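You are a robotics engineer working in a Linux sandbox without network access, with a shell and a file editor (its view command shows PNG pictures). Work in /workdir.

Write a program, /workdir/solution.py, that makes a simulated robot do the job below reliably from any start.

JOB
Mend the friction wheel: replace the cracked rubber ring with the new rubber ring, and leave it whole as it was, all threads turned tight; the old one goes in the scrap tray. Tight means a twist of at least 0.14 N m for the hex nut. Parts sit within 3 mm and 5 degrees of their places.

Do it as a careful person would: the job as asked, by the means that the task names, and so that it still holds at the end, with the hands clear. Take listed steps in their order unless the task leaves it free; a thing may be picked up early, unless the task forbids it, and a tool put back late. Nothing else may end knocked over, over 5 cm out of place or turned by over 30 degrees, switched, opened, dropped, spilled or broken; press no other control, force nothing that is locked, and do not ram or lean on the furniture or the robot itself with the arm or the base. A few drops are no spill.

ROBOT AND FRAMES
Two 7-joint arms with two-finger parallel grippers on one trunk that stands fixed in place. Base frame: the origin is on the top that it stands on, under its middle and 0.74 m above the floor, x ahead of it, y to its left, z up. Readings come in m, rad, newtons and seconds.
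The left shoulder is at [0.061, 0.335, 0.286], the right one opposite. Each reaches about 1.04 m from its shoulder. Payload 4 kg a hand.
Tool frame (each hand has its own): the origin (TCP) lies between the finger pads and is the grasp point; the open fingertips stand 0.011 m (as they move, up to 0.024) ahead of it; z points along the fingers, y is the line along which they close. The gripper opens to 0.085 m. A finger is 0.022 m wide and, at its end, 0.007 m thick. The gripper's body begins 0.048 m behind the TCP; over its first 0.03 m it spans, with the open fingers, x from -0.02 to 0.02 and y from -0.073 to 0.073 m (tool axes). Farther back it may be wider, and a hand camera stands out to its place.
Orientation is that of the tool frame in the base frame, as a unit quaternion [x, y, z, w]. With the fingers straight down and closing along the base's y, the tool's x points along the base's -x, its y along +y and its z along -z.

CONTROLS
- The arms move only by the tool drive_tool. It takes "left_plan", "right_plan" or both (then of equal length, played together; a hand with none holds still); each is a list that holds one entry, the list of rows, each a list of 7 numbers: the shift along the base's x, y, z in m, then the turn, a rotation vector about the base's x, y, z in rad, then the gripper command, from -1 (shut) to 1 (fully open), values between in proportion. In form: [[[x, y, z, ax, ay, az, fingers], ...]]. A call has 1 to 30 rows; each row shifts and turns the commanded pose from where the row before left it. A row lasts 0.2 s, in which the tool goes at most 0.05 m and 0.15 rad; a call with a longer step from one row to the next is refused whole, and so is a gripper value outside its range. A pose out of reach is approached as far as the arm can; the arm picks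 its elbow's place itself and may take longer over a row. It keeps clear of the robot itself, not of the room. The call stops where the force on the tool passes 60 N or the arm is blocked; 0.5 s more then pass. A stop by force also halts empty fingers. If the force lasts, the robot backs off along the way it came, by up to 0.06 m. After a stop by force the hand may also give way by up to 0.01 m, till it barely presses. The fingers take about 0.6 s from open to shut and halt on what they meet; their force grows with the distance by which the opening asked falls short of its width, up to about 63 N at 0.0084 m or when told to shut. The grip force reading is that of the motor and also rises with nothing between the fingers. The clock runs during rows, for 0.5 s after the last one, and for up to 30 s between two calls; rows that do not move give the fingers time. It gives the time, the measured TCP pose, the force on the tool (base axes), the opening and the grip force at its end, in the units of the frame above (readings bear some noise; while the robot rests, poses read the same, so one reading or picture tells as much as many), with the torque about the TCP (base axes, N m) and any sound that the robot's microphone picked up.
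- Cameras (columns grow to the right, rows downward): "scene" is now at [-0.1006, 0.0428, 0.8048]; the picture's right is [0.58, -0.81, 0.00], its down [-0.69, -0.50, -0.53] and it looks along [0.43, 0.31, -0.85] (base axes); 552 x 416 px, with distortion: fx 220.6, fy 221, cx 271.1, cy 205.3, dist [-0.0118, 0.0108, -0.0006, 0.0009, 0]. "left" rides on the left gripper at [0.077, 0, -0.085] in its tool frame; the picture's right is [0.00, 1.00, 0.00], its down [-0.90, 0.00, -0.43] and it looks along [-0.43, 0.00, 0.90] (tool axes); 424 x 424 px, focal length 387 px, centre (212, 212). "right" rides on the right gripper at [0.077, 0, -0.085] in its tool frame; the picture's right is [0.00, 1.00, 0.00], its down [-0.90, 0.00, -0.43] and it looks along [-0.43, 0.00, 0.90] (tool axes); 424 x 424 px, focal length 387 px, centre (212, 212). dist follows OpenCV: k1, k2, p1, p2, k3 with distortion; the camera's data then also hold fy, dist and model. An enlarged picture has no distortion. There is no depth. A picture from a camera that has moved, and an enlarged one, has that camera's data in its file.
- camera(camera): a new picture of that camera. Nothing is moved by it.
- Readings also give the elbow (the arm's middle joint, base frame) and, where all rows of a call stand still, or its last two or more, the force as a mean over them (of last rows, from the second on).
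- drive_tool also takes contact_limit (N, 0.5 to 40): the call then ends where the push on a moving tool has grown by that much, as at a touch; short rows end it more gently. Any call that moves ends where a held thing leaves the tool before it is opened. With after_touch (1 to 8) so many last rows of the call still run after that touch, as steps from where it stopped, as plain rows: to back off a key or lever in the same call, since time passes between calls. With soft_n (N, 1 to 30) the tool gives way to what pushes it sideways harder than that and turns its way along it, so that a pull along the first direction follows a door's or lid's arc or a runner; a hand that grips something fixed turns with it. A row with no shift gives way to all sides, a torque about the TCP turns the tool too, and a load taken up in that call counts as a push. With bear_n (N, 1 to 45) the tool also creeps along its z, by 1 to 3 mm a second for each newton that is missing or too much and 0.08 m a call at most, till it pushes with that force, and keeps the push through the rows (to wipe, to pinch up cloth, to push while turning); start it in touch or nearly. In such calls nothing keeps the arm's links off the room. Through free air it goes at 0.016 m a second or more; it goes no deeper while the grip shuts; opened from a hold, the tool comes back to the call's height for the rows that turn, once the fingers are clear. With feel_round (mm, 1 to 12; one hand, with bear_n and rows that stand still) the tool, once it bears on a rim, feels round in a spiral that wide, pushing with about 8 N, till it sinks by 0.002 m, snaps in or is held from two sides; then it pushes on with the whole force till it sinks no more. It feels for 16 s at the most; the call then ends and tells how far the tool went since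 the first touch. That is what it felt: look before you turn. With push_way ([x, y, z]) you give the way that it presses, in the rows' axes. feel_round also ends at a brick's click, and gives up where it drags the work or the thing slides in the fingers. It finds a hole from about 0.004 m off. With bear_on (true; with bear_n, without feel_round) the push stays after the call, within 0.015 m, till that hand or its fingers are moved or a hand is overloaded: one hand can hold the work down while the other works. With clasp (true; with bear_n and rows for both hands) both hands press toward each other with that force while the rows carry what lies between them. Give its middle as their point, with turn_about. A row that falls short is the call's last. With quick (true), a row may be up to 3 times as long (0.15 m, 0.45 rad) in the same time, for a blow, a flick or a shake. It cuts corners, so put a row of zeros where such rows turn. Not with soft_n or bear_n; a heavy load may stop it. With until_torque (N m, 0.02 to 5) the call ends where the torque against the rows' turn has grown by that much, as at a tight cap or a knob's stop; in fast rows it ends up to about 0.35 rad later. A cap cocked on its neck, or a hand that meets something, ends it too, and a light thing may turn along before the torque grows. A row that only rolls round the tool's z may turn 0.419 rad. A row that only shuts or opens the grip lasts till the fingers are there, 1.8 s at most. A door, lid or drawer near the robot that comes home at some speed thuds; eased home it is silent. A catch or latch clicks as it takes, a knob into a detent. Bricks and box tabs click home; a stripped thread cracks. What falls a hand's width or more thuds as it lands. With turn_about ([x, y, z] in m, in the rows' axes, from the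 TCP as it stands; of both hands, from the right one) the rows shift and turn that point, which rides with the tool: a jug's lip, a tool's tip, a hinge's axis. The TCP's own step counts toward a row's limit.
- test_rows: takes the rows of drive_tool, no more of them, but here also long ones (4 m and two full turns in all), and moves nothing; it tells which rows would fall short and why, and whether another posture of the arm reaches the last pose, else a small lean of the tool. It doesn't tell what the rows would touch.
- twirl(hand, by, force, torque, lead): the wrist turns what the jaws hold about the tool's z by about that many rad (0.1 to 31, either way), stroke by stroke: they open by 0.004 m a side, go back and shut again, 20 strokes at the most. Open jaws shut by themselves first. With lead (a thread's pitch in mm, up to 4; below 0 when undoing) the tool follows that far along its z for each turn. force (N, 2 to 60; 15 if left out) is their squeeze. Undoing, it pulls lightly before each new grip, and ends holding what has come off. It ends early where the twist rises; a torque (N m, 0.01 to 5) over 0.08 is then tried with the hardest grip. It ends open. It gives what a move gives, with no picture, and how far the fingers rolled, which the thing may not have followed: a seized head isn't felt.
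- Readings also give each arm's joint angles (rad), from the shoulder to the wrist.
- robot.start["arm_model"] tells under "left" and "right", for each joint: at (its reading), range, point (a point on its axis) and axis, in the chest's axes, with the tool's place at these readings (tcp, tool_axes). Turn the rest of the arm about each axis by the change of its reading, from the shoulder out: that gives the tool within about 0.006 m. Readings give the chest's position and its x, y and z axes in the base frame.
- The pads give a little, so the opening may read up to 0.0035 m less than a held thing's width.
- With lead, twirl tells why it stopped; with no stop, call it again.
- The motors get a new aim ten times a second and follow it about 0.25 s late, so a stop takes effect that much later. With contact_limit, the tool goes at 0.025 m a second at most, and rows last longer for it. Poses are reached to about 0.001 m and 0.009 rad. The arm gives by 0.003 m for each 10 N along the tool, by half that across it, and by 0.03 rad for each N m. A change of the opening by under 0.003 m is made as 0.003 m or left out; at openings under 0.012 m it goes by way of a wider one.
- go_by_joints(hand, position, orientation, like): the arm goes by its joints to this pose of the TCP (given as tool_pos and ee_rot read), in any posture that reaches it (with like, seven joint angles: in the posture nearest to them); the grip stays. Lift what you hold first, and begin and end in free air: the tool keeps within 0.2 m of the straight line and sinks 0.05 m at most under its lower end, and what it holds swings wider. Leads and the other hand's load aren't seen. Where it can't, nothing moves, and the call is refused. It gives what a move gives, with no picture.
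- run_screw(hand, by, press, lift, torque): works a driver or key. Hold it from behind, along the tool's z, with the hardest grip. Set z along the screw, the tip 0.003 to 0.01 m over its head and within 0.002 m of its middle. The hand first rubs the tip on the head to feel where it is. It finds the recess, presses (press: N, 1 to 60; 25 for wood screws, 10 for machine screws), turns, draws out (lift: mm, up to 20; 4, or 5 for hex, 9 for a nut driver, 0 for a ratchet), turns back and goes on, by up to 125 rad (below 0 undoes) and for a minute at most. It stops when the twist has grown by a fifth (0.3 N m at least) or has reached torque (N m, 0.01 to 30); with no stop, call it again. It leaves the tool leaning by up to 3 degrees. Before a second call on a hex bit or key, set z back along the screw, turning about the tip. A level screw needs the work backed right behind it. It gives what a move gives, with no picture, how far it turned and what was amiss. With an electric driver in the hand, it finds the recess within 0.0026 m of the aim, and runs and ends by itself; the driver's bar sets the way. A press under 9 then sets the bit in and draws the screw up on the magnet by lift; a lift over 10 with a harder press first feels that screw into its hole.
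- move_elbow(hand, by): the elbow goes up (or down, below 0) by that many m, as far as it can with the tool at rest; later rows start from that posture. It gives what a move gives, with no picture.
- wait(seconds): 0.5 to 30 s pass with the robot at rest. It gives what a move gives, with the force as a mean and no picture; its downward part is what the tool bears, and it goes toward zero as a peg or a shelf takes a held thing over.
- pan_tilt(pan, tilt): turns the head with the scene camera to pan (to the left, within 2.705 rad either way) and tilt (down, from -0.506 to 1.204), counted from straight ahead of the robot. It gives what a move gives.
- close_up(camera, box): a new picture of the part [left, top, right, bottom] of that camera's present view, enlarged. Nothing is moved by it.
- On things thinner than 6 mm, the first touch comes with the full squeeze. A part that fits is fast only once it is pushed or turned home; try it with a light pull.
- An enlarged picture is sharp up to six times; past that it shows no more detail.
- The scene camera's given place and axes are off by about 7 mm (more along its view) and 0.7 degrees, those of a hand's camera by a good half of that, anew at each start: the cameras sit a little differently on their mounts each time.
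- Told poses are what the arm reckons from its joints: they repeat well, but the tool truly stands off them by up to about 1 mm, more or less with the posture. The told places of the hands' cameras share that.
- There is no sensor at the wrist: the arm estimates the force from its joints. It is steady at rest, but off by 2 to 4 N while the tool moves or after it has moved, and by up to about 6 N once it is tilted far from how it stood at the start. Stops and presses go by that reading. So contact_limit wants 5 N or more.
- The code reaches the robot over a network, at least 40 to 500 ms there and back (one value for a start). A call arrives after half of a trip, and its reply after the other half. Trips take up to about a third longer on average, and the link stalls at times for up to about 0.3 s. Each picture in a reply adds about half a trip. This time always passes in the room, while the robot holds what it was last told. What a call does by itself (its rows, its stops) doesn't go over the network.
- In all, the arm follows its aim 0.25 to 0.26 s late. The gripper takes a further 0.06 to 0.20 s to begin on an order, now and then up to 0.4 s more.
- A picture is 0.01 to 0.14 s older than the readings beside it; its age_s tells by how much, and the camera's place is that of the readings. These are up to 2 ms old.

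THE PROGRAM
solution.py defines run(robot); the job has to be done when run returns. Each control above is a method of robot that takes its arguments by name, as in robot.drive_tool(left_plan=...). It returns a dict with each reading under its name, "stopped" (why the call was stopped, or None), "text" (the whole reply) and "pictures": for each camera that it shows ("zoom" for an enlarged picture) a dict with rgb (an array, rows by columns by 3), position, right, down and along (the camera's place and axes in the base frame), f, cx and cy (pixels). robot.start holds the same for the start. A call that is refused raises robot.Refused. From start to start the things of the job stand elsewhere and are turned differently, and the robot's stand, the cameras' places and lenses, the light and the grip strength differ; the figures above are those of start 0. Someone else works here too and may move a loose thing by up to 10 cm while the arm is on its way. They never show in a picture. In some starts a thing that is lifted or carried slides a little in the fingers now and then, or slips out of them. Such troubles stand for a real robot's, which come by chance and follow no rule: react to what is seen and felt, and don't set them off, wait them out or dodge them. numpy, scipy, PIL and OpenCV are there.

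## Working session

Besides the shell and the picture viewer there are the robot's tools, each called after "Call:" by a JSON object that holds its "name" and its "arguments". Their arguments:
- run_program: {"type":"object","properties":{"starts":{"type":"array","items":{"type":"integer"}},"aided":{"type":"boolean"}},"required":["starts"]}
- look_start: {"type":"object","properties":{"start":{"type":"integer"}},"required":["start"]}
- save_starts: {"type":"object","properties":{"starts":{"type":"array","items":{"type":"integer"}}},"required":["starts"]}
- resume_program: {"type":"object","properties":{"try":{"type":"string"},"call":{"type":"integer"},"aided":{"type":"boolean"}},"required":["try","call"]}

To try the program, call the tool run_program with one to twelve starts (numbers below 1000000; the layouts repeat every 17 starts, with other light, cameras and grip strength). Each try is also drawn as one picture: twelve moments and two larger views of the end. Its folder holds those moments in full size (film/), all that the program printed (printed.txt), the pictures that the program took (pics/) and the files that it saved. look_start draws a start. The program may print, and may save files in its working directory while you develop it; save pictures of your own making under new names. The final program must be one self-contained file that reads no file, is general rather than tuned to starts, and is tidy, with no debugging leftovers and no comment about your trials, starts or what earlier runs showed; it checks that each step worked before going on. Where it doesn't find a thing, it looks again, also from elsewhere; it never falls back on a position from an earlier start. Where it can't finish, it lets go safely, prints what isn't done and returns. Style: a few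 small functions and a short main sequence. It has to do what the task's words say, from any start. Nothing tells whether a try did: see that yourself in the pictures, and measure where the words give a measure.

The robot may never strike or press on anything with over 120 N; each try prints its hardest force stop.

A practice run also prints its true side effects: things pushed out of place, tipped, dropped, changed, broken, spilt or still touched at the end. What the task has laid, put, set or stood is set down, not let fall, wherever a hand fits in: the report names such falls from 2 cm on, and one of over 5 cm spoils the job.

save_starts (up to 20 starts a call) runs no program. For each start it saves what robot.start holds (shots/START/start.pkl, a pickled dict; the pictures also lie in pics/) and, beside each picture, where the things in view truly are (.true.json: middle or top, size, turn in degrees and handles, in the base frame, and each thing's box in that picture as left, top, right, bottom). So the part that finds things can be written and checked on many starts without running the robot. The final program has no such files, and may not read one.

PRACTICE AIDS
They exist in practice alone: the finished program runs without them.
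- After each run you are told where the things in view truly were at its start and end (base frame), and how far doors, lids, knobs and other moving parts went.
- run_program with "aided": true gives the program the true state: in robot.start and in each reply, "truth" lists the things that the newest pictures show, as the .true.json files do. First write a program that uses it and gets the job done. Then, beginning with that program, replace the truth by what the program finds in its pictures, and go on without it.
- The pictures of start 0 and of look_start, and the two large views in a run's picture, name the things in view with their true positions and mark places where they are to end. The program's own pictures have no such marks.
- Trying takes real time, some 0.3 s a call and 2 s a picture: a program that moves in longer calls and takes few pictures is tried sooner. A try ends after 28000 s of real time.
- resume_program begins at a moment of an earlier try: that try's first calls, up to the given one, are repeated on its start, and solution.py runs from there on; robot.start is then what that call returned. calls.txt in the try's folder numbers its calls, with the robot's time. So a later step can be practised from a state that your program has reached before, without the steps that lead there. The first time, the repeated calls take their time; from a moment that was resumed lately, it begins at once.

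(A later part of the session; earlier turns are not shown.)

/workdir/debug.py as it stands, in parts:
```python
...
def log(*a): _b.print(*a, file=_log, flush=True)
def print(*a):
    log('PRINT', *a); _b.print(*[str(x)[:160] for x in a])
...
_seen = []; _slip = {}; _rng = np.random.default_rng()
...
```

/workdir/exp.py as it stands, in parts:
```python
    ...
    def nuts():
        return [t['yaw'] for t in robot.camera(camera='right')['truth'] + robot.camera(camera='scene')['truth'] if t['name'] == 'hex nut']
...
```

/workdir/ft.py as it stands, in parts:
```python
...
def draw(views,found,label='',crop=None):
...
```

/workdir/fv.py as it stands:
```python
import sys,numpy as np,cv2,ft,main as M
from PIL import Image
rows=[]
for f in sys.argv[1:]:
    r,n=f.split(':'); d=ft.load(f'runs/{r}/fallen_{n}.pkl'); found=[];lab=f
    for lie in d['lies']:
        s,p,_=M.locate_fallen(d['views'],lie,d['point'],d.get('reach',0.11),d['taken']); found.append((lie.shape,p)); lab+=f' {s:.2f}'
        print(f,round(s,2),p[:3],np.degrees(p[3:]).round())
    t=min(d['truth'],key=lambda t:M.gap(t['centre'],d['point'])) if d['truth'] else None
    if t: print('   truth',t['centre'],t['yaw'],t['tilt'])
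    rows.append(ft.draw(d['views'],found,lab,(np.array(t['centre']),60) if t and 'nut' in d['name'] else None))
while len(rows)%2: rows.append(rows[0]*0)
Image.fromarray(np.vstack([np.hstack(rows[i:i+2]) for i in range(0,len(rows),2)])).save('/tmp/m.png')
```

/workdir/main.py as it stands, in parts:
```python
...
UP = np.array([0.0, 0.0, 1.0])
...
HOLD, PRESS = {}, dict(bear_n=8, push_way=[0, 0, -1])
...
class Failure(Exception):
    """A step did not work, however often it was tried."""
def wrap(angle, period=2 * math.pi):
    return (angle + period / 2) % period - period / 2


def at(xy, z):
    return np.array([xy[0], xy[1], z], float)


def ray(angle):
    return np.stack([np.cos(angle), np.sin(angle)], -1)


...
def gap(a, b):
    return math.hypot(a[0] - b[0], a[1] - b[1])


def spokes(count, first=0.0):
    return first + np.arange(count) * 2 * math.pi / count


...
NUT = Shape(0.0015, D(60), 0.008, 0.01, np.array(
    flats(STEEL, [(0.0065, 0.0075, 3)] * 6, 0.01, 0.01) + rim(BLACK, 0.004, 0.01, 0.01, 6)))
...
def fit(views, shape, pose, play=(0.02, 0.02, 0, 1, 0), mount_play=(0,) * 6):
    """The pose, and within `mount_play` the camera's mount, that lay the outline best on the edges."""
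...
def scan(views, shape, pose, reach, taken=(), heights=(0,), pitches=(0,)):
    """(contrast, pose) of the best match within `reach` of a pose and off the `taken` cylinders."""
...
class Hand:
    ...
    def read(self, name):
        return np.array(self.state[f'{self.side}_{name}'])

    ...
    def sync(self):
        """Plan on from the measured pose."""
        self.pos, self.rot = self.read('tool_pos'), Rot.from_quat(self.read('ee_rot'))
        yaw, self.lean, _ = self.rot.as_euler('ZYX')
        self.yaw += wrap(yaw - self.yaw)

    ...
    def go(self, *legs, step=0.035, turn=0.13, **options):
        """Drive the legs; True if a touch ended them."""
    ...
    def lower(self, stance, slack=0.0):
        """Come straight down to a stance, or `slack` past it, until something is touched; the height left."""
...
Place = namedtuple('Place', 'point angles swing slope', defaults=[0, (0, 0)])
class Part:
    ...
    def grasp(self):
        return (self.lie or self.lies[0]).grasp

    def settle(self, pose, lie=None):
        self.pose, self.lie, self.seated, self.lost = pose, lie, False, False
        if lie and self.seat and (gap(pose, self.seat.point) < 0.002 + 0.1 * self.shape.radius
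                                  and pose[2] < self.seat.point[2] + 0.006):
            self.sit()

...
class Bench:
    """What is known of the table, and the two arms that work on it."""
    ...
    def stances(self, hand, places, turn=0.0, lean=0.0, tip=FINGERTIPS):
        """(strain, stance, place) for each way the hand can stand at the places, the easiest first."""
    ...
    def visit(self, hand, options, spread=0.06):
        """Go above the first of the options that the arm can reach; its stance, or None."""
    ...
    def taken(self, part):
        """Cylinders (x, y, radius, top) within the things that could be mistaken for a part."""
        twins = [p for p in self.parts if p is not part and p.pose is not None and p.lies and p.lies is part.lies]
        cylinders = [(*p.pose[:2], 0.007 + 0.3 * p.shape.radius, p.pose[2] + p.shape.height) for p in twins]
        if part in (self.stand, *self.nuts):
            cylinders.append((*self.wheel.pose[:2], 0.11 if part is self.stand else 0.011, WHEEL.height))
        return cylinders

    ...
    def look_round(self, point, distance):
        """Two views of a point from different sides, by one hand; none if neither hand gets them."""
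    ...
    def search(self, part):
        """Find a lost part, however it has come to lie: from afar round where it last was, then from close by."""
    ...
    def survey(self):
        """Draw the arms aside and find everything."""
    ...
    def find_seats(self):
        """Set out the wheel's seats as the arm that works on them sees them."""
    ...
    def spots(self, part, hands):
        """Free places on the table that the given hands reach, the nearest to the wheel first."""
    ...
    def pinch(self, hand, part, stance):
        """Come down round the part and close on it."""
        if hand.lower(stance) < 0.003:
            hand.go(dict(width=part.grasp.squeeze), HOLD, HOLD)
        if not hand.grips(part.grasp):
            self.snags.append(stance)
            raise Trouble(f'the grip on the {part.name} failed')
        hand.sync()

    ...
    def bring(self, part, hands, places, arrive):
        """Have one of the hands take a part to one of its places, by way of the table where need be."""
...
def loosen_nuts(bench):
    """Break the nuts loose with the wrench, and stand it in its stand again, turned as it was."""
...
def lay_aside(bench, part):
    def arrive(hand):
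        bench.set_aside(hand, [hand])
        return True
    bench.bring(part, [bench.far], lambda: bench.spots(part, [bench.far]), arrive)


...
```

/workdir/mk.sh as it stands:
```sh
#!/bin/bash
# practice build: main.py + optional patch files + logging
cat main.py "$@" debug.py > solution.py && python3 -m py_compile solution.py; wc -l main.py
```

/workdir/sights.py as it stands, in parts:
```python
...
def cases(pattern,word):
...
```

View /tmp/m.png

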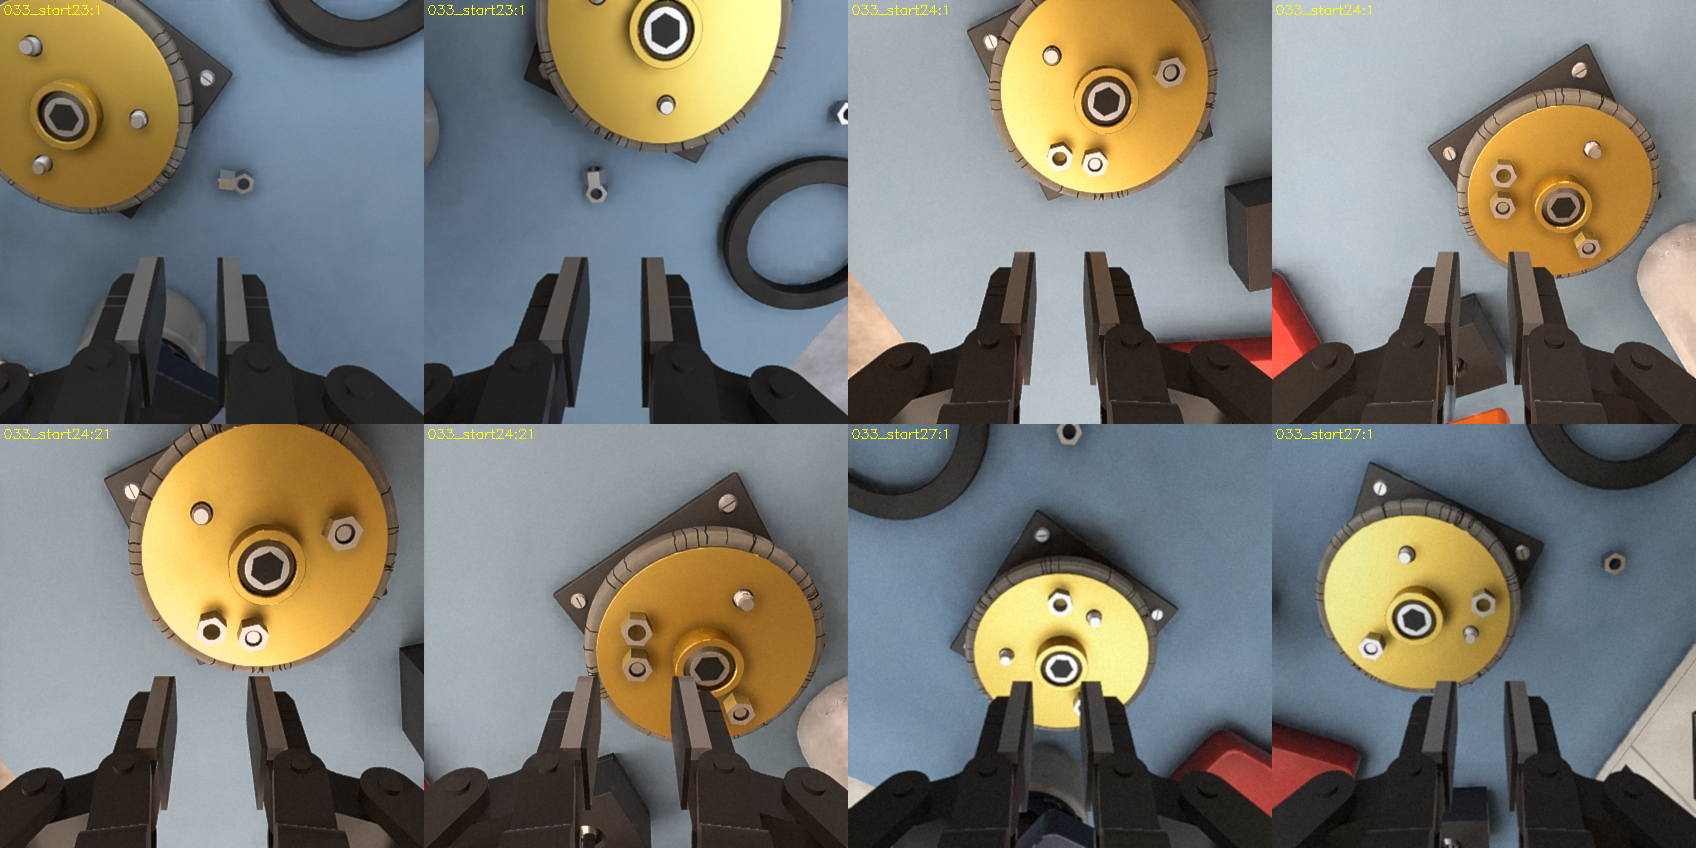

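```bash
cd /workdir && sed -n '464,520p' runs/033_start25/log.txt | grep -v "camera\|FALLEN" | cut -c1-200; python3 fv.py 033_start25:6 033_start25:8
```

```text
<< park  right -> None
<< choose_grip  left cracked ring  -> (-1.5708 0.0000 [ 0.2003 -0.321   0.033 ] y-75 l0)
>> take  left cracked ring -1.5708 0.0000 [ 0.2003 -0.321   0.033 ] y-75 l0 t=904
   #368 drive l t=911 tip [ 0.2534 -0.3076  0.0912] y-75 l0 w0.0332 g0 F [ 1 -1  1] q [ 1.1  1.1 -0.7 -0.2]  
   #369 drive l t=915 tip [ 0.2008 -0.3207  0.0328] y-75 l-0 w0.0332 g0 F [ 1 -1  0] q [ 1.1  1.2 -0.7 -0.3] contact_limit=7 
   #370 drive l t=916 tip [ 0.2007 -0.3206  0.033 ] y-75 l-0 w0.0172 g49 F [0 0 0] q [ 1.1  1.2 -0.7 -0.3]  
   #371 drive l t=918 tip [ 0.2009 -0.3211  0.0632] y-75 l-0 w0.0172 g48 F [ 1  0 -2] q [ 1.1  1.1 -0.7 -0.2] contact_limit=20 
<< take  left cracked ring -1.5708 0.0000 [ 0.2003 -0.321   0.033 ] y-75 l0 -> True
   #373 drive l t=920 tip [ 0.248  -0.2109  0.1334] y-115 l-0 w0.0088 g0 F [ 1 -2  1] q [ 0.8  1.  -0.8  0.5]  stopped in row 10 (left hand): the held thing left the tool; the comma
PRINT Trying again: the left arm stopped: stopped in row 10 (left hand): the held thing left the tool; the commanded pose is now the measured one
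>> recover  cracked ring t=920
   #374 drive l t=923 tip [ 0.2971 -0.2343  0.1897] y-115 l-0 w0.0168 g0 F [ 0  0 -1] q [ 0.9  0.9 -0.9  0.5]  
<< recover  cracked ring -> None
>> search  cracked ring t=923
   #376 drive l t=924 tip [ 0.2479 -0.2111  0.2079] y-111 l-0 w0.0168 g0 F [ 1 -1  1] q [ 0.9  0.8 -0.9  0.3]  
   #379 drive l t=928 tip [ 0.2476 -0.2113  0.2089] y-31 l-0 w0.0168 g0 F [ 1 -1  1] q [ 1.   0.7 -0.5 -0.9]  
   #382 drive l t=935 tip [ 0.2788 -0.2166  0.1561] y-108 l-0 w0.0168 g0 F [-1 -1  1] q [ 0.8  0.9 -0.8  0.3]  
   #385 drive l t=939 tip [ 0.2793 -0.2167  0.1565] y-29 l-0 w0.0168 g0 F [ 0 -1  0] q [ 0.9  0.8 -0.5 -0.9]  
<< search  cracked ring -> None
<< choose_grip  left cracked ring  -> (-1.5708 0.0000 [ 0.2805 -0.221   0.0542] y-162 l-0)
>> take  left cracked ring -1.5708 0.0000 [ 0.2805 -0.221   0.0542] y-162 l-0 t=939
   #389 drive l t=946 tip [ 0.297  -0.2721  0.0985] y-162 l0 w0.0328 g0 F [ 0 -3  0] q [ 0.9  1.1 -0.9  1.3]  
   #390 drive l t=949 tip [ 0.2797 -0.2213  0.0541] y-162 l-0 w0.0328 g0 F [ 0 -2  1] q [ 0.9  1.2 -0.9  1.2] contact_limit=7 
   #391 drive l t=950 tip [ 0.2795 -0.2212  0.0546] y-162 l-0 w0.0076 g0 F [-1 -2  1] q [ 0.9  1.2 -0.9  1.2]  
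PRINT Trying again: the grip on the cracked ring failed
>> recover  cracked ring t=950
   #392 drive l t=952 tip [ 0.2969 -0.2736  0.1089] y-162 l-0 w0.0155 g0 F [ 0 -2 -1] q [ 0.9  1.1 -0.9  1.3]  
<< recover  cracked ring -> None
>> search  cracked ring t=952
   #394 drive l t=955 tip [ 0.2804 -0.221   0.2087] y-109 l-0 w0.0155 g0 F [ 1 -2  0] q [ 0.9  0.9 -0.8  0.4]  
   #397 drive l t=959 tip [ 0.2798 -0.2204  0.2084] y-29 l0 w0.0155 g0 F [1 0 1] q [ 1.   0.8 -0.6 -0.9]  
   #400 drive l t=967 tip [ 0.2793 -0.2163  0.1531] y-108 l0 w0.0155 g0 F [0 0 2] q [ 0.8  0.9 -0.8  0.3]  
   #403 drive l t=970 tip [ 0.279  -0.2156  0.1541] y-29 l-0 w0.0155 g0 F [-1 -1  0] q [ 0.9  0.8 -0.5 -0.9]  
<< search  cracked ring -> None
<< choose_grip  left cracked ring  -> (-1.5708 0.1745 [ 0.2802 -0.22    0.0496] y-137 l-2)
>> take  left cracked ring -1.5708 0.1745 [ 0.2802 -0.22    0.0496] y-137 l-2 t=970
   #407 drive l t=977 tip [ 0.3184 -0.2586  0.0961] y-137 l-2 w0.0336 g0 F [0 0 1] q [ 0.8  1.1 -0.9  0.9]  
   #408 drive l t=980 tip [ 0.2803 -0.2202  0.0494] y-137 l-2 w0.0336 g0 F [-1 -2  1] q [ 0.8  1.1 -0.9  0.8] contact_limit=7 
   #409 drive l t=981 tip [ 0.28   -0.22    0.0488] y-137 l-2 w0.0067 g0 F [-1 -2  1] q [ 0.8  1.1 -0.9  0.9]  
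PRINT Trying again: the grip on the cracked ring failed
>> recover  cracked ring t=981
   #410 drive l t=984 tip [ 0.3182 -0.2597  0.1061] y-137 l-2 w0.0151 g0 F [ 0 -1 -1] q [ 0.8  1.1 -0.9  0.9]  
<< recover  cracked ring -> None
>> search  cracked ring t=984
   #412 drive l t=985 tip [ 0.2802 -0.22    0.2082] y-109 l0 w0.0147 g0 F [ 0 -2  0] q [ 0.9  0.9 -0.9  0.4]  
033_start25:6 0.74 [ 0.2805 -0.221   0.0321] [108.  24.]
   truth [0.279, -0.216, 0.036] 78.0 25
033_start25:8 0.8 [ 0.2802 -0.22    0.0304] [103.  24.]
   truth [0.279, -0.215, 0.035] 78.0 25
```

```bash
cd /workdir && python3 - <<'EOF'
s=open('main.py').read()
def rep(a,b,n=1):
    global s
    assert s.count(a)==n,(a,s.count(a)); s=s.replace(a,b)
rep('''        """Come down round the part and close on it."""
        if hand.lower(stance) < 0.003:
            hand.go(dict(width=part.grasp.squeeze), HOLD, HOLD)
''','''        """Come down round the part and close on it. One that fell is taken deeper, as its height is less sure."""
        doubt = 0.002 if part.lie else 0
        if hand.lower(stance, 4 * doubt) < 0.003 + doubt:
            hand.go(dict(point=hand.point + UP * doubt, width=part.grasp.squeeze), HOLD, HOLD)
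''')
open('main.py','w').write(s)
EOF
cat > expn.py <<'EOF'


def _truth_nut(bench, nut):
    ts = list({str(t['centre']): t for t in _seen if 'nut' in t['name']}.values())
    ts = [t for t in ts if all(gap(t['centre'], n.pose) > 0.005 or abs(t['centre'][2] - n.pose[2]) > 0.012 for n in bench.nuts if n is not nut)]
    return ts[-1] if ts else None
_k = [0]
def _save(bench, nut, views, point, reach, t):
    _k[0] += 1
    _pk.dump(dict(name='nut', point=point, reach=reach, taken=bench.taken(nut), truth=[t] if t else [], wheel=bench.wheel.pose,
                  views=[(v.picture, v.mount, np.isnan(v.image[..., 0])) for v in views]), open(f'nut_{_k[0]}.pkl', 'wb'))
def _guided(s, part):
    if part not in s.nuts: return _plain(s, part)
    for offset in [(0, 0), *0.12 * ray(spokes(6))]:
        point = at(part.pose[:2] + offset, 0.02); _seen.clear()
        views = s.look_round(point, 0.158) if abs(point[0] - 0.2) < 0.21 else []
        if not views: continue
        t = _truth_nut(s, part); _save(s, part, views, point, 0.11, t)
        if t and gap(t['centre'], point) < 0.13: break
    else: raise Failure('gone')
    c = np.array(t['centre']); point = c + _rng.normal(0, 0.002, 3)
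    views = s.look_round(point, 0.078)
    if not views: raise Failure('no look')
    _save(s, part, views, point, 0.014, t)
    lie = part.lies[int(45 < t['tilt'] < 135)]
    pose = scan(views, lie.shape, np.r_[c - UP * 0.005 * (lie is part.lies[0]), 0, 0], 0.0015)[1]
    pose[:3] = c - UP * 0.005 * (lie is part.lies[0]) + at(s.far.wheel[:2] - _w0, 0)
    log('CASE', _k[0], t['centre'], t['yaw'], t['tilt'], 'angle', round(math.degrees(pose[3])))
    part.settle(pose, lie)
_plain = Bench.search
Bench.search = _guided
def run(robot):
    global _w0
    bench = Bench(robot)
    _w0 = np.array([t for t in robot.start['truth'] if 'plate' in t['name']][0]['centre'][:2])
    bench.survey(); bench.find_seats(); loosen_nuts(bench)
    lay_aside(bench, bench.nuts[0]); lay_aside(bench, bench.nuts[1])
    nut = bench.nuts[0]
    for i in range(14):
        a = _rng.uniform(0, 6.28); r = _rng.uniform(0.02, 0.11)
        point = at(bench.wheel.pose[:2] + r * ray(a), _rng.uniform(0.07, 0.09) if r < 0.08 else _rng.uniform(0.03, 0.09))
        if point[0] < 0.12: continue
        def arrive(hand):
            if bench.visit(hand, bench.stances(hand, [Place(point, spokes(12))], *hand.grip)) is None: return False
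            hand.sync(); hand.go(dict(point=point), HOLD)
            hand.go(dict(point=point + at(0.025 * ray(_rng.uniform(0, 6.28)), 0), width=0.022), dict(width=0.03), HOLD, HOLD)
            hand.held = None; nut.pose = np.r_[point[:2], 0, 0, 0]; nut.lost = True; nut.seated = False
            return True
        try:
            bench.bring(nut, [bench.far], lambda: bench.spots(nut, [bench.far]), arrive)
            bench.search(nut)
            if nut.seated: nut.lie = None
            lay_aside(bench, nut)
        except (Failure, Trouble) as e:
            print('END', e); return
EOF
./mk.sh expn.py
```

```text
1103 main.py
```

Call:
{"name": "run_program", "arguments": {"starts": [23,24,17,27,29,40], "aided": true}}

```text
start 23: the program ran to its end; ended at 586 s after 255 calls; force stops 0; side effects: none; picture: runs/034_start23/film.png
truly, at the start (base frame, m): new rubber ring middle [0.315, 0.055, 0.007], turned 58.0 degrees; side plate middle [0.15, 0.13, 0.056], turned 90.0 degrees; cracked rubber ring middle [0.15, 0.13, 0.04], turned 90.0 degrees; scrap top [0.234, 0.346, 0.004], turned 86.0 degrees; scrap tray middle [0.234, 0.346, 0.015], turned 86.0 degrees
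truly, at the end (base frame, m): new rubber ring middle [0.271, -0.014, 0.007], turned 57.0 degrees; side plate middle [0.15, 0.13, 0.056], turned 90.0 degrees; hex nut middle [0.115, 0.13, 0.055], turned 157.0 degrees; hex nut middle [0.127, 0.225, 0.005], turned -79.0 degrees; cracked rubber ring middle [0.15, 0.13, 0.04], turned 90.0 degrees; socket wrench middle [0.002, 0.199, 0.057], turned 88.0 degrees; wrench stand middle [0.002, 0.2, 0.019], turned 88.0 degrees; scrap tray middle [0.234, 0.346, 0.015], turned 86.0 degrees; leaflet middle [-0.199, 0.149, 0.133], turned 91.0 degrees
Trying again: the right arm stopped: stopped in row 24 (right hand): the held thing left the tool; the commanded pose is now the measured one
Trying again: the right arm stopped: out of reach
Trying again: the right arm stopped: out of reach
Trying again: the right arm stopped: out of reach
Trying again: the right arm stopped: out of reach
Trying again: the right arm stopped: out of reach
Trying again: the right arm stopped: out of reach
Trying again: the right arm stopped: out of reach
Trying again: the right arm stopped: out of reach
Trying again: the right arm stopped: out of reach
END the work on the first nut keeps going wrong

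start 24: the program ran to its end; ended at 775 s after 407 calls; force stops 0; side effects: none; picture: runs/034_start24/film.png
truly, at the start (base frame, m): new rubber ring middle [0.277, -0.495, 0.007], turned -22.0 degrees; side plate middle [0.2, -0.27, 0.056], turned 90.0 degrees; cracked rubber ring middle [0.2, -0.27, 0.04], turned 90.0 degrees; scrap top [0.194, 0.059, 0.004], turned 72.0 degrees
truly, at the end (base frame, m): new rubber ring middle [0.277, -0.495, 0.007], turned -22.0 degrees; side plate middle [0.2, -0.27, 0.056], turned 90.0 degrees; hex nut middle [0.26, -0.18, 0.005], turned 30.0 degrees; hex nut middle [0.32, -0.22, 0.005], turned 90.0 degrees; cracked rubber ring middle [0.2, -0.27, 0.04], turned 90.0 degrees; scrap top [0.194, 0.059, 0.004], turned 72.0 degrees; socket wrench middle [0.11, -0.126, 0.057], turned 80.0 degrees; wrench stand middle [0.11, -0.126, 0.019], turned 80.0 degrees; scrap tray middle [0.194, 0.059, 0.015], turned 72.0 degrees; leaflet middle [-0.144, -0.339, 0.133], turned 90.0 degrees
END the work on the first nut keeps going wrong

start 17: the program ran to its end; ended at 963 s after 433 calls; force stops 0; side effects: none; picture: runs/034_start17/film.png
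truly, at the start (base frame, m): new rubber ring middle [0.259, 0.083, 0.007], turned 17.0 degrees; side plate middle [0.2, 0.28, 0.056], turned 90.0 degrees; cracked rubber ring middle [0.2, 0.28, 0.04], turned 90.0 degrees; scrap tray middle [0.24, 0.617, 0.015], turned 74.0 degrees
truly, at the end (base frame, m): new rubber ring middle [0.259, 0.083, 0.007], turned 17.0 degrees; side plate middle [0.2, 0.28, 0.056], turned 90.0 degrees; hex nut middle [0.165, 0.28, 0.055], turned 138.0 degrees; hex nut middle [0.299, 0.22, 0.005], turned 120.0 degrees; hex nut middle [0.321, 0.28, 0.005], turned 180.0 degrees; cracked rubber ring middle [0.2, 0.28, 0.04], turned 90.0 degrees; scrap top [0.24, 0.617, 0.004], turned 74.0 degrees; scrap tray middle [0.24, 0.617, 0.015], turned 74.0 degrees; socket wrench middle [0.073, 0.466, 0.057], turned 86.0 degrees; wrench stand middle [0.073, 0.467, 0.019], turned 85.0 degrees; leaflet middle [-0.132, 0.357, 0.133], turned 96.0 degrees
Trying again: the left arm stopped: stopped in row 9 (left hand): the held thing left the tool; the commanded pose is now the measured one
END the work on the first nut keeps going wrong

start 27: the program ran to its end; ended at 1086 s after 504 calls; force stops 0; side effects: none; picture: runs/034_start27/film.png
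truly, at the start (base frame, m): new rubber ring middle [0.208, 0.237, 0.007], turned 96.0 degrees; side plate middle [0.15, 0.07, 0.056], turned -90.0 degrees; cracked rubber ring middle [0.15, 0.07, 0.04], turned -90.0 degrees; scrap top [0.07, -0.179, 0.004], turned -88.0 degrees; auger grease tin middle [0.579, 0.53, 0.463], turned -89.0 degrees; leaflet middle [0.449, 0.081, 0.133], turned -88.0 degrees; gearbox oil bottle middle [0.579, 0.4, 0.528], turned -107.0 degrees; socket wrench middle [0.255, -0.139, 0.057], turned -63.0 degrees; wrench stand middle [0.255, -0.139, 0.019], turned -63.0 degrees
truly, at the end (base frame, m): new rubber ring middle [0.208, 0.237, 0.007], turned 96.0 degrees; side plate middle [0.15, 0.07, 0.056], turned -90.0 degrees; hex nut middle [0.128, 0.062, 0.055], turned -50.0 degrees; hex nut middle [0.28, 0.08, 0.005], turned 180.0 degrees; hex nut middle [0.132, 0.04, 0.055], turned -24.0 degrees; cracked rubber ring middle [0.15, 0.07, 0.04], turned -90.0 degrees; scrap top [0.07, -0.179, 0.004], turned -88.0 degrees; socket wrench middle [0.256, -0.139, 0.057], turned -63.0 degrees; wrench stand middle [0.255, -0.139, 0.019], turned -63.0 degrees; scrap tray middle [0.07, -0.179, 0.015], turned -88.0 degrees; leaflet middle [0.449, 0.081, 0.133], turned -88.0 degrees; auger grease tin middle [0.579, 0.53, 0.463], turned -89.0 degrees; gearbox oil bottle middle [0.579, 0.4, 0.528], turned -107.0 degrees
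Trying again: the right arm stopped: stopped in row 9 (right hand): the held thing left the tool; the commanded pose is now the measured one
Trying again: the grip on the first nut failed
Trying again: the grip on the first nut failed
Trying again: the grip on the first nut failed
Trying again: the grip on the first nut failed
Trying again: the grip on the first nut failed
Trying again: the grip on the first nut failed
Trying again: the grip on the first nut failed
Trying again: the grip on the first nut failed
Trying again: the grip on the first nut failed
Trying again: the grip on the first nut failed
END the work on the first nut keeps going wrong

start 29: the program ran to its end; ended at 805 s after 407 calls; force stops 0; side effects: none; picture: runs/034_start29/film.png
truly, at the start (base frame, m): new rubber ring middle [0.309, -0.401, 0.007], turned 178.0 degrees; side plate middle [0.2, -0.22, 0.056], turned 90.0 degrees; hex nut middle [0.165, -0.22, 0.055], turned 90.0 degrees; hex nut middle [0.217, -0.19, 0.055], turned 90.0 degrees; cracked rubber ring middle [0.2, -0.22, 0.04], turned 90.0 degrees; scrap top [0.288, 0.053, 0.004], turned 115.0 degrees; scrap tray middle [0.288, 0.053, 0.015], turned 115.0 degrees
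truly, at the end (base frame, m): new rubber ring middle [0.309, -0.401, 0.007], turned 178.0 degrees; side plate middle [0.2, -0.22, 0.056], turned 90.0 degrees; hex nut middle [0.165, -0.22, 0.055], turned 160.0 degrees; hex nut middle [0.306, -0.198, 0.007], turned 90.0 degrees; hex nut middle [0.317, -0.179, 0.005], turned 52.0 degrees; cracked rubber ring middle [0.2, -0.22, 0.04], turned 90.0 degrees; scrap top [0.288, 0.053, 0.004], turned 115.0 degrees; wrench stand middle [0.074, -0.117, 0.019], turned 69.0 degrees; socket wrench middle [0.075, -0.116, 0.057], turned 69.0 degrees; scrap tray middle [0.288, 0.053, 0.015], turned 115.0 degrees; leaflet middle [-0.142, -0.261, 0.133], turned 91.0 degrees
Trying again: the grip on the first nut failed
Trying again: the grip on the first nut failed
Trying again: the grip on the first nut failed
Trying again: the grip on the first nut failed
Trying again: the grip on the first nut failed
Trying again: the grip on the first nut failed
Trying again: the grip on the first nut failed
Trying again: the grip on the first nut failed
Trying again: the grip on the first nut failed
Trying again: the grip on the first nut failed
END the work on the first nut keeps going wrong

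start 40: the program ran to its end; ended at 1424 s after 714 calls; force stops 0; side effects: none; picture: runs/034_start40/film.png
truly, at the start (base frame, m): new rubber ring middle [0.315, 0.055, 0.007], turned 58.0 degrees; side plate middle [0.15, 0.13, 0.056], turned 90.0 degrees; cracked rubber ring middle [0.15, 0.13, 0.04], turned 90.0 degrees; scrap top [0.234, 0.346, 0.004], turned 86.0 degrees
truly, at the end (base frame, m): new rubber ring middle [0.315, 0.055, 0.007], turned 58.0 degrees; side plate middle [0.15, 0.13, 0.056], turned 90.0 degrees; hex nut middle [0.247, 0.078, 0.005], turned -126.0 degrees; cracked rubber ring middle [0.15, 0.13, 0.04], turned 90.0 degrees; scrap top [0.234, 0.346, 0.004], turned 86.0 degrees; scrap tray middle [0.234, 0.346, 0.015], turned 86.0 degrees; wrench stand middle [0.002, 0.2, 0.019], turned 88.0 degrees; socket wrench middle [0.002, 0.2, 0.057], turned 88.0 degrees; leaflet middle [-0.199, 0.149, 0.133], turned 91.0 degrees
Trying again: the grip on the first nut failed
Trying again: the grip on the first nut failed
Trying again: the grip on the first nut failed
Trying again: the grip on the first nut failed
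Trying again: the grip on the first nut failed
Trying again: the grip on the first nut failed
Trying again: the grip on the first nut failed
Trying again: the grip on the first nut failed
Trying again: the grip on the first nut failed
Trying again: the grip on the first nut failed
Trying again: the grip on the first nut failed
Trying again: the grip on the first nut failed
Trying again: the grip on the first nut failed
Trying again: the grip on the first nut failed
END the work on the first nut keeps going wrong
```

```bash
cd /workdir; for s in 24 17 27 29 40; do echo == $s; grep -n "PRINT\|CASE" runs/034_start$s/log.txt | cut -c1-100 | uniq -f3 | awk '{printf "%s | ", $0} END{print ""}' | sed 's/PRINT Trying again: the grip on the first nut failed/FAIL/g' | cut -c1-1500; done; grep -n "left the tool\|held thing" -A12 runs/034_start23/log.txt | cut -c1-200 | head -24
```

```text
== 24
526:PRINT END the work on the first nut keeps going wrong | 
== 17
59:PRINT Trying again: the left arm stopped: stopped in row 9 (left hand): the held thing left the t | 368:CASE 2 [0.297, 0.231, 0.005] 123.0 0 angle 0 | 601:PRINT END the work on the first nut keeps going wrong | 
== 27
288:CASE 2 [0.172, 0.17, 0.005] -68.0 0 angle -10 | 322:PRINT Trying again: the right arm stopped: stopped in row 9 (right hand): the held thing left th | 335:CASE 4 [0.051, 0.116, 0.007] -82.0 90 angle -60 | 366:CASE 6 [0.301, 0.174, 0.005] -88.0 0 angle -30 | 389:CASE 8 [0.127, 0.062, 0.055] -50.0 180 angle 10 | 400:FAIL | 413:CASE 10 [0.127, 0.062, 0.055] -50.0 180 angle 10 | 423:FAIL | 436:CASE 12 [0.127, 0.062, 0.055] -50.0 180 angle 10 | 446:FAIL | 459:CASE 14 [0.127, 0.062, 0.055] -50.0 180 angle 10 | 469:FAIL | 482:CASE 16 [0.127, 0.062, 0.055] -50.0 180 angle 10 | 492:FAIL | 505:CASE 18 [0.127, 0.062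, 0.055] -50.0 180 angle 10 | 515:FAIL | 528:CASE 20 [0.127, 0.062, 0.055] -50.0 180 angle 10 | 538:FAIL | 551:CASE 22 [0.127, 0.062, 0.055] -50.0 180 angle 10 | 561:FAIL | 574:CASE 24 [0.127, 0.062, 0.055] -50.0 180 angle 10 | 584:FAIL | 597:CASE 26 [0.128, 0.062, 0.055] -50.0 180 angle 10 | 607:FAIL | 608:PRINT END the work on the first nut keeps going wrong | 
== 29
292:CASE 2 [0.312, -0.199, 0.007] 87.0 90 angle -90 | 301:FAIL | 314:CASE 4 [0.311, -0.199, 0.007] 90.0 90 angle -90 | 322:FAIL | 335:CASE 6 [0.311, -0.199, 0.007] 90.0 90 angle 80 | 343:FAIL | 356:CASE 8 [0.311, -0.199, 0.007] 80.0 90 angle -90 | 364:FAIL | 377:CASE 10 [0.311, -0.198, 0.007] 90.0 90 angle -90 | 385:FAIL | 398:CASE 12 [0.311, -0.198, 0.007] 90.0 90 angle 80 | 406:FAIL | 419:CASE 14 [0.31, -0.198, 0.007] 80.0 90 angle -90 | 427:FAIL | 440:CASE 16 [0.309, -0.198, 0.007] 90.0 90 angle -90 | 448:FAIL | 461:CASE 18 [0.308, -0.198, 0.007] 90.0 90 angle -90 | 469:FAIL | 482:CASE 20 [0.307, -0.198, 0.007] 90.0 90 angle -90 | 490:FAIL | 491:PRINT END the work on the first nut keeps going wrong | 
== 40
294:CASE 2 [0.139, 0.084, 0.055] 61.0 0 angle 0 | 340:CASE 4 [0.199, 0.059, 0.005] 154.0 0 angle 0 | 351:FAIL | 364:CASE 6 [0.199, 0.059, 0.005] 154.0 0 angle 0 | 375:FAIL | 388:CASE 8 [0.2, 0.059, 0.005] 154.0 0 angle -20 | 399:FAIL | 412:CASE 10 [0.199, 0.059, 0.005] 156.0 0 angle -20 | 423:FAIL | 436:CASE 12 [0.198, 0.058, 0.005] 156.0 0 angle 0 | 481:CASE 14 [0.139, 0.022, 0.005] -180.0 0 angle 20 | 527:CASE 16 [0.242, 0.157, 0.005] 123.0 0 angle 0 | 573:CASE 18 [0.144, 0.023, 0.005] -180.0 0 angle 0 | 619:CASE 20 [0.139, 0.175, 0.055] 117.0 0 angle 0 | 665:CASE 22 [0.247, 0.078, 0.005] -126.0 0 angle 10 | 676:FAIL | 689:CASE 24 [0.247, 0.078, 0.005] -126.0 0 angle 0 | 699:FAIL | 712:CASE 26 [0.247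, 0.078, 0.005] -126.0 0 angle -30 | 722:FAIL | 735:CASE 28 [0.247, 0.078, 0.005] -126.0 0 angle 0 | 745:FAIL | 758:CASE 30 [0.247, 0.078, 0.005] -126.0 0 angle 0 | 768:FAIL | 781:CASE 32 [0.247, 0.078, 0.005] -126.0 0 angle 10 | 791:FAIL | 804:CASE 34 [0.247, 0.078, 0.005] -126.0 0 angle 20 | 814:FAIL | 827:CASE 36 [0.247, 0.078, 0.005] -126.0 0 angle 0 | 837:FAIL | 850:CASE 38 [0.247, 0.078, 0.005] -126.0 0 angle 0 | 860:FAIL | 873:CASE 40 [0.247, 0.078, 0.005] -126.0 0 angle -10 | 883:FAIL | 884:PRINT END the work on the first nut keeps going wrong | 
304:   #246 drive r t=572 tip [0.1288 0.2334 0.0917] y-60 l-0 w0.0085 g0 F [ 0  0 -2] q [ 1.3  0.8 -0.2 -2.6]  stopped in row 24 (right hand): the held thing left the tool; the comm heard: thud
305:PRINT Trying again: the right arm stopped: stopped in row 24 (right hand): the held thing left the tool; the commanded pose is now the measured one
306->> recover  first nut t=572
307-   #247 drive r t=574 tip [0.1287 0.2336 0.1235] y-60 l-0 w0.0163 g0 F [ 0  0 -3] q [ 1.3  0.8 -0.2 -2.6]  
308-PRINT Trying again: the right arm stopped: out of reach
309->> recover  first nut t=574
310-   #248 drive r t=576 tip [0.1288 0.2335 0.1234] y-60 l-0 w0.0244 g0 F [ 0  0 -3] q [ 1.3  0.8 -0.2 -2.6]  
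311-PRINT Trying again: the right arm stopped: out of reach
312->> recover  first nut t=576
313-   #249 drive r t=577 tip [0.1289 0.2336 0.1234] y-60 l-0 w0.0326 g0 F [ 0  0 -1] q [ 1.3  0.8 -0.2 -2.6]  
314-PRINT Trying again: the right arm stopped: out of reach
315->> recover  first nut t=577
316-   #250 drive r t=578 tip [0.1287 0.2335 0.1232] y-60 l-0 w0.0403 g0 F [ 1  0 -3] q [ 1.3  0.8 -0.2 -2.6]  
317-PRINT Trying again: the right arm stopped: out of reach
```

```bash
cd /workdir && sed -n 296,304p runs/034_start23/log.txt | cut -c1-190; sed -n 246,247p runs/034_start23/calls.txt | cut -c1-300; echo; sed -n 515,526p runs/034_start24/log.txt | cut -c1-190; echo; sed -n 292,301p runs/034_start29/log.txt | cut -c1-190; echo;  sed -n 340,351p runs/034_start40/log.txt | cut -c1-190; sed -n 665,676p runs/034_start40/log.txt | cut -c1-190; echo; sed -n 389,400p runs/034_start27/log.txt | cut -c1-190;  sed -n 335,352p runs/034_start27/log.txt | cut -c1-190
```

```text
>> take  right first nut 0.5236 0.0000 [0.1586 0.0172 0.    ] y90 l0 t=553
   #240 drive r t=557 tip [0.1586 0.0171 0.0908] y90 l0 w0.0241 g0 F [ 2 -1 -2] q [ 0.6  0.6 -1.  -0.5]  
   #241 camera right ('new rub', [0.271, -0.014, 0.007], 57.0, 0)
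<< sight  first nut  -> True [0.1587 0.0173 0.     1.0367 0.    ]
   #242 drive r t=563 tip [0.1583 0.0171 0.0003] y89 l-0 w0.0241 g0 F [1 0 0] q [ 0.8  0.8 -0.8 -0.7] contact_limit=7 
   #243 drive r t=565 tip [0.1585 0.0173 0.0005] y89 l-0 w0.0129 g32 F [ 1  0 -1] q [ 0.8  0.8 -0.8 -0.7]  
   #244 drive r t=567 tip [0.1587 0.0175 0.0304] y89 l-0 w0.0129 g31 F [ 1  1 -2] q [ 0.7  0.7 -0.9 -0.6] contact_limit=20 
<< take  right first nut 0.5236 0.0000 [0.1586 0.0172 0.    ] y90 l0 -> True
   #246 drive r t=572 tip [0.1288 0.2334 0.0917] y-60 l-0 w0.0085 g0 F [ 0  0 -2] q [ 1.3  0.8 -0.2 -2.6]  stopped in row 24 (right hand): the held thing left the tool; the comm heard: thud
246 572.1 s drive_tool
247 574.0 s drive_tool

<< release  left -> None
   #403 camera left
<< sight  first nut  -> True [ 0.2594 -0.1793  0.     -2.6194  0.    ]
<< set_aside  left  -> None
<< spots first nut ['left'] 6 [ 0.26 -0.18  0.  ]
<< choose_grip  left first nut  -> (0.5236 0.0000 [ 0.2594 -0.1793  0.    ] y-120 l0)
>> take  left first nut 0.5236 0.0000 [ 0.2594 -0.1793  0.    ] y-120 l0 t=772
   #406 drive l t=775 tip [ 0.2589 -0.1787  0.0911] y-120 l-0 w0.0244 g0 F [ 1 -2  1] q [ 1.   0.8 -0.4  0.6]  
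   #407 camera left
<< sight  first nut  -> True [ 0.2593 -0.1794  0.     -2.9241  0.    ]
<< take  left first nut 0.5236 0.0000 [ 0.2594 -0.1793  0.    ] y-120 l0 -> False
PRINT END the work on the first nut keeps going wrong

CASE 2 [0.312, -0.199, 0.007] 87.0 90 angle -90
<< search  first nut -> None
>> bring  first nut    t=534
<< spots first nut ['left', 'left'] 6 [ 0.24 -0.12  0.  ]
<< choose_grip  left first nut  -> (0.0000 -0.9599 [ 0.3112 -0.1993  0.007 ] y-90 l0)
>> take  left first nut 0.0000 -0.9599 [ 0.3112 -0.1993  0.007 ] y-90 l0 t=534
   #243 drive l t=538 tip [ 0.3113 -0.1992  0.0922] y-90 l-0 w0.0272 g0 F [ 0  0 -2] q [ 1.1  0.8 -0.1  0.4]  
   #244 drive l t=543 tip [ 0.3115 -0.1986  0.0042] y-90 l0 w0.0272 g1 F [-1 -2  0] q [ 1.1  1.  -0.1  0.3] contact_limit=7 stopped in row 23 (left hand): the force on the tool changed by as
   #245 drive l t=544 tip [ 0.3115 -0.199   0.0063] y-90 l-0 w0.0104 g0 F [ 0 -1 -2] q [ 1.1  1.  -0.1  0.3]  
PRINT Trying again: the grip on the first nut failed

CASE 4 [0.199, 0.059, 0.005] 154.0 0 angle 0
<< search  first nut -> None
>> bring  first nut    t=653
<< spots first nut ['right'] 6 [0.16 0.02 0.  ]
<< choose_grip  right first nut  -> (0.5236 0.0000 [0.1991 0.0575 0.    ] y150 l0)
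>> take  right first nut 0.5236 0.0000 [0.1991 0.0575 0.    ] y150 l0 t=653
   #277 drive r t=658 tip [0.1997 0.0574 0.0914] y150 l0 w0.0245 g0 F [-2  0 -1] q [ 0.5  0.9 -1.2  0.5]  
   #278 drive r t=662 tip [0.1996 0.0578 0.0058] y150 l-0 w0.0245 g0 F [-1  0  0] q [ 0.6  1.  -1.1  0.4] contact_limit=7 stopped in row 21 (right hand): the force on the tool changed by as 
   #279 drive r t=664 tip [0.1997 0.0576 0.009 ] y150 l-0 w0.0245 g0 F [ 0 -1 -1] q [ 0.6  1.  -1.1  0.4]  
   #280 drive r t=665 tip [0.1986 0.0575 0.0057] y150 l-0 w0.0245 g0 F [ 0 -2 -1] q [ 0.6  1.  -1.1  0.4] contact_limit=7 stopped in row 5 (right hand): the force on the tool changed by as m
   #281 drive r t=666 tip [0.1987 0.0573 0.0092] y150 l-0 w0.0245 g0 F [ 0 -2 -2] q [ 0.6  1.  -1.1  0.4]  
PRINT Trying again: the grip on the first nut failed
CASE 22 [0.247, 0.078, 0.005] -126.0 0 angle 10
<< search  first nut -> None
>> bring  first nut    t=1103
<< spots first nut ['right'] 6 [0.16 0.02 0.  ]
<< choose_grip  right first nut  -> (0.5236 0.0000 [0.2471 0.0765 0.    ] y-20 l0)
>> take  right first nut 0.5236 0.0000 [0.2471 0.0765 0.    ] y-20 l0 t=1103
   #530 drive r t=1110 tip [0.2472 0.0756 0.0913] y-20 l-0 w0.0245 g0 F [-2 -2 -1] q [ 1.   0.6 -0.2 -1.7]  
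   #531 drive r t=1115 tip [0.2466 0.0766 0.0101] y-20 l-0 w0.0245 g0 F [-2  1  1] q [ 1.   0.7 -0.2 -1.7] contact_limit=7 stopped in row 20 (right hand): the force on the tool changed by as
   #532 drive r t=1116 tip [0.2476 0.0771 0.0135] y-20 l0 w0.0245 g0 F [-1  2 -1] q [ 1.   0.7 -0.2 -1.7]  
   #533 drive r t=1118 tip [0.2464 0.0768 0.0098] y-20 l-0 w0.0245 g0 F [0 0 1] q [ 1.   0.7 -0.2 -1.7] contact_limit=7 stopped in row 5 (right hand): the force on the tool changed by as muc
   #534 drive r t=1119 tip [0.2468 0.0766 0.0122] y-20 l-0 w0.0245 g0 F [ 0  0 -1] q [ 1.   0.7 -0.2 -1.7]  
PRINT Trying again: the grip on the first nut failed

CASE 8 [0.127, 0.062, 0.055] -50.0 180 angle 10
<< search  first nut -> None
>> bring  first nut    t=771
<< spots first nut ['right'] 6 [0.26 0.14 0.  ]
<< choose_grip  right first nut  -> (0.5236 0.0000 [0.1253 0.0614 0.05  ] y100 l0)
>> take  right first nut 0.5236 0.0000 [0.1253 0.0614 0.05  ] y100 l0 t=771
   #320 drive r t=775 tip [0.1251 0.061  0.0918] y100 l-0 w0.0240 g0 F [0 0 2] q [1.5 0.5 0.2 0.5]  
   #321 drive r t=778 tip [0.125  0.062  0.0613] y100 l0 w0.0240 g0 F [-1 -1  3] q [1.5 0.5 0.2 0.5] contact_limit=7 stopped in row 10 (right hand): the force on the tool changed by as mu
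   #322 drive r t=779 tip [0.1253 0.0622 0.0645] y100 l-0 w0.0240 g0 F [-1  0  1] q [1.5 0.5 0.2 0.5]  
   #323 drive r t=781 tip [0.1252 0.0613 0.0615] y100 l-0 w0.0240 g0 F [ 0 -2  2] q [1.5 0.5 0.2 0.5] contact_limit=7 stopped in row 5 (right hand): the force on the tool changed by as muc
   #324 drive r t=782 tip [0.1253 0.0611 0.0641] y100 l-0 w0.0240 g0 F [1 0 1] q [1.5 0.5 0.2 0.5]  
PRINT Trying again: the grip on the first nut failed
CASE 4 [0.051, 0.116, 0.007] -82.0 90 angle -60
<< search  first nut -> None
<< spots first nut ['right', 'right'] 6 [0.26 0.14 0.  ]
<< choose_grip  right first nut  -> (3.1416 -0.9599 [0.0493 0.1154 0.007 ] y120 l0)
>> take  right first nut 3.1416 -0.9599 [0.0493 0.1154 0.007 ] y120 l0 t=680
   #272 drive r t=684 tip [0.0496 0.1162 0.0908] y120 l0 w0.0276 g0 F [0 0 2] q [ 0.9  0.9 -1.1 -0.3]  
   #273 drive r t=690 tip [0.0494 0.115  0.0042] y120 l0 w0.0276 g0 F [ 1 -1  2] q [ 1.   1.  -0.9 -0.4] contact_limit=7 stopped in row 23 (right hand): the force on the tool changed by as m
   #274 drive r t=691 tip [0.0496 0.115  0.0063] y120 l0 w0.0153 g35 F [ 1 -1  3] q [ 1.   1.  -0.9 -0.4]  
   #275 drive r t=693 tip [0.0499 0.1149 0.0363] y120 l-0 w0.0153 g36 F [1 1 2] q [ 1.   0.9 -1.  -0.3] contact_limit=20 
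<< take  right first nut 3.1416 -0.9599 [0.0493 0.1154 0.007 ] y120 l0 -> True
   #276 drive r t=696 tip [0.0488 0.1154 0.0563] y120 l0 w0.0153 g35 F [-1 -1  1] q [ 1.   0.9 -1.  -0.3] contact_limit=20 
>> set_aside  right  t=696
<< spots first nut ['right', 'right'] 6 [0.26 0.14 0.  ]
   #278 drive r t=700 tip [0.3007 0.1802 0.0902] y90 l-55 w0.0153 g36 F [-2 -3  1] q [ 0.7  0.8 -0.1 -0.1]  
   #279 drive r t=705 tip [0.3001 0.1799 0.0126] y90 l-55 w0.0153 g35 F [-2  1  2] q [ 0.7  1.  -0.1  0.1] contact_limit=7 stopped in row 21 (right hand): the force on the tool changed by as
   #280 drive r t=706 tip [0.3003 0.1799 0.016 ] y90 l-55 w0.0153 g35 F [-3 -2  1] q [ 0.7  1.  -0.1  0.1]  
   #281 drive r t=708 tip [0.2992 0.1801 0.0127] y90 l-55 w0.0153 g36 F [-1  0  3] q [ 0.7  1.  -0.1  0.1] contact_limit=7 stopped in row 5 (right hand): the force on the tool changed by as 
   #282 drive r t=710 tip [0.2995 0.1799 0.015 ] y90 l-55 w0.0153 g35 F [-2 -2 -1] q [ 0.7  1.  -0.1  0.1]  
```

```bash
cd /workdir && cat > t1.py <<'EOF'
import sys,re,numpy as np,main as M,sights
shapes={}
for g in (3,4,5):
    e=M.NUT.edges.copy(); e[:18,6:9]*=g/5; shapes[g]=M.NUT._replace(edges=e)
res=[]
for pat in ('032_*','034_start24'):
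  for f,v,pose in sights.cases(pat,'nut'):
    if pose is None: continue
    d=f.split('/pics')[0]; T=re.findall(r"\('hex nut', \[([-\d.]+), ([-\d.]+), 0.005\], ([-\d.]+), 0\)",open(d+'/log.txt').read())
    T=np.array(T,float)
    if not len(T): continue
    k=np.linalg.norm(T[:,:2]-pose[:2],axis=1)
    near=T[k<0.003]
    if not len(near) or np.ptp(M.wrap(near[:,2]-near[0,2],60))>3: continue
    t=near[0]; row=[]
    for s in shapes.values():
        sc,p=M.scan([v],s,pose+(0.0007,0.0004,0,0.09,0),0.006); p=M.fit([v],s,p)
        row+=[sc,abs(M.wrap(np.degrees(p[3])-t[2],60)),1000*M.gap(p,t)]
    res.append(row)
res=np.array(res); print(len(res)); print(np.percentile(res,[0,5,50,90,97,100],axis=0).round(2))
EOF
python3 t1.py
```

```text
92
[[ 0.44  0.07  0.32  0.5   0.01  0.33  0.56  0.04  0.32]
 [ 0.5   0.24  0.53  0.58  0.21  0.52  0.65  0.21  0.52]
 [ 0.68  1.24  1.36  0.77  1.3   1.37  0.84  1.37  1.36]
 [ 0.78  3.98  2.25  0.87  4.24  2.24  0.92  4.11  2.23]
 [ 0.83 22.47  2.58  0.91 22.67  2.57  0.95 23.03  2.57]
 [ 0.87 23.98  2.84  0.93 24.5   2.83  0.96 25.89  2.84]]
```

```bash
cd /workdir && cat > t1.py <<'EOF'
import sys,re,numpy as np,main as M,sights,ft
from PIL import Image
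ims=[]
for pat in ('032_*','034_start24'):
  for f,v,pose in sights.cases(pat,'nut'):
    if pose is None: continue
    d=f.split('/pics')[0]; T=re.findall(r"\('hex nut', \[([-\d.]+), ([-\d.]+), 0.005\], ([-\d.]+), 0\)",open(d+'/log.txt').read())
    T=np.array(T,float)
    if not len(T): continue
    k=np.linalg.norm(T[:,:2]-pose[:2],axis=1)
    near=T[k<0.003]
    if not len(near) or np.ptp(M.wrap(near[:,2]-near[0,2],60))>3: continue
    t=near[0]; s=M.NUT
    sc,p0=M.scan([v],s,pose+(0.0007,0.0004,0,0.09,0),0.006); p=M.fit([v],s,p0)
    e=abs(M.wrap(np.degrees(p[3])-t[2],60))
    if e>6: print(f,e,sc); ims.append(ft.draw([v],[(s,p0),(s,p)],f[-22:],(p[:3]+(0,0,.01),50)))
Image.fromarray(np.hstack(ims[:5])).save('/tmp/m.png')
EOF
python3 t1.py
```

```text
runs/034_start24/pics/266_left.png 23.452539076004655 0.5972774075206827
runs/034_start24/pics/320_left.png 8.124506021924816 0.6621527755326978
runs/034_start24/pics/349_left.png 18.6705435574832 0.6559429809668277
runs/034_start24/pics/378_left.png 25.890729508570644 0.5637574870082046
runs/034_start24/pics/447_left.png 22.958780503924743 0.6329984792873967
runs/034_start24/pics/452_left.png 23.233758973393776 0.5823067985905251
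```

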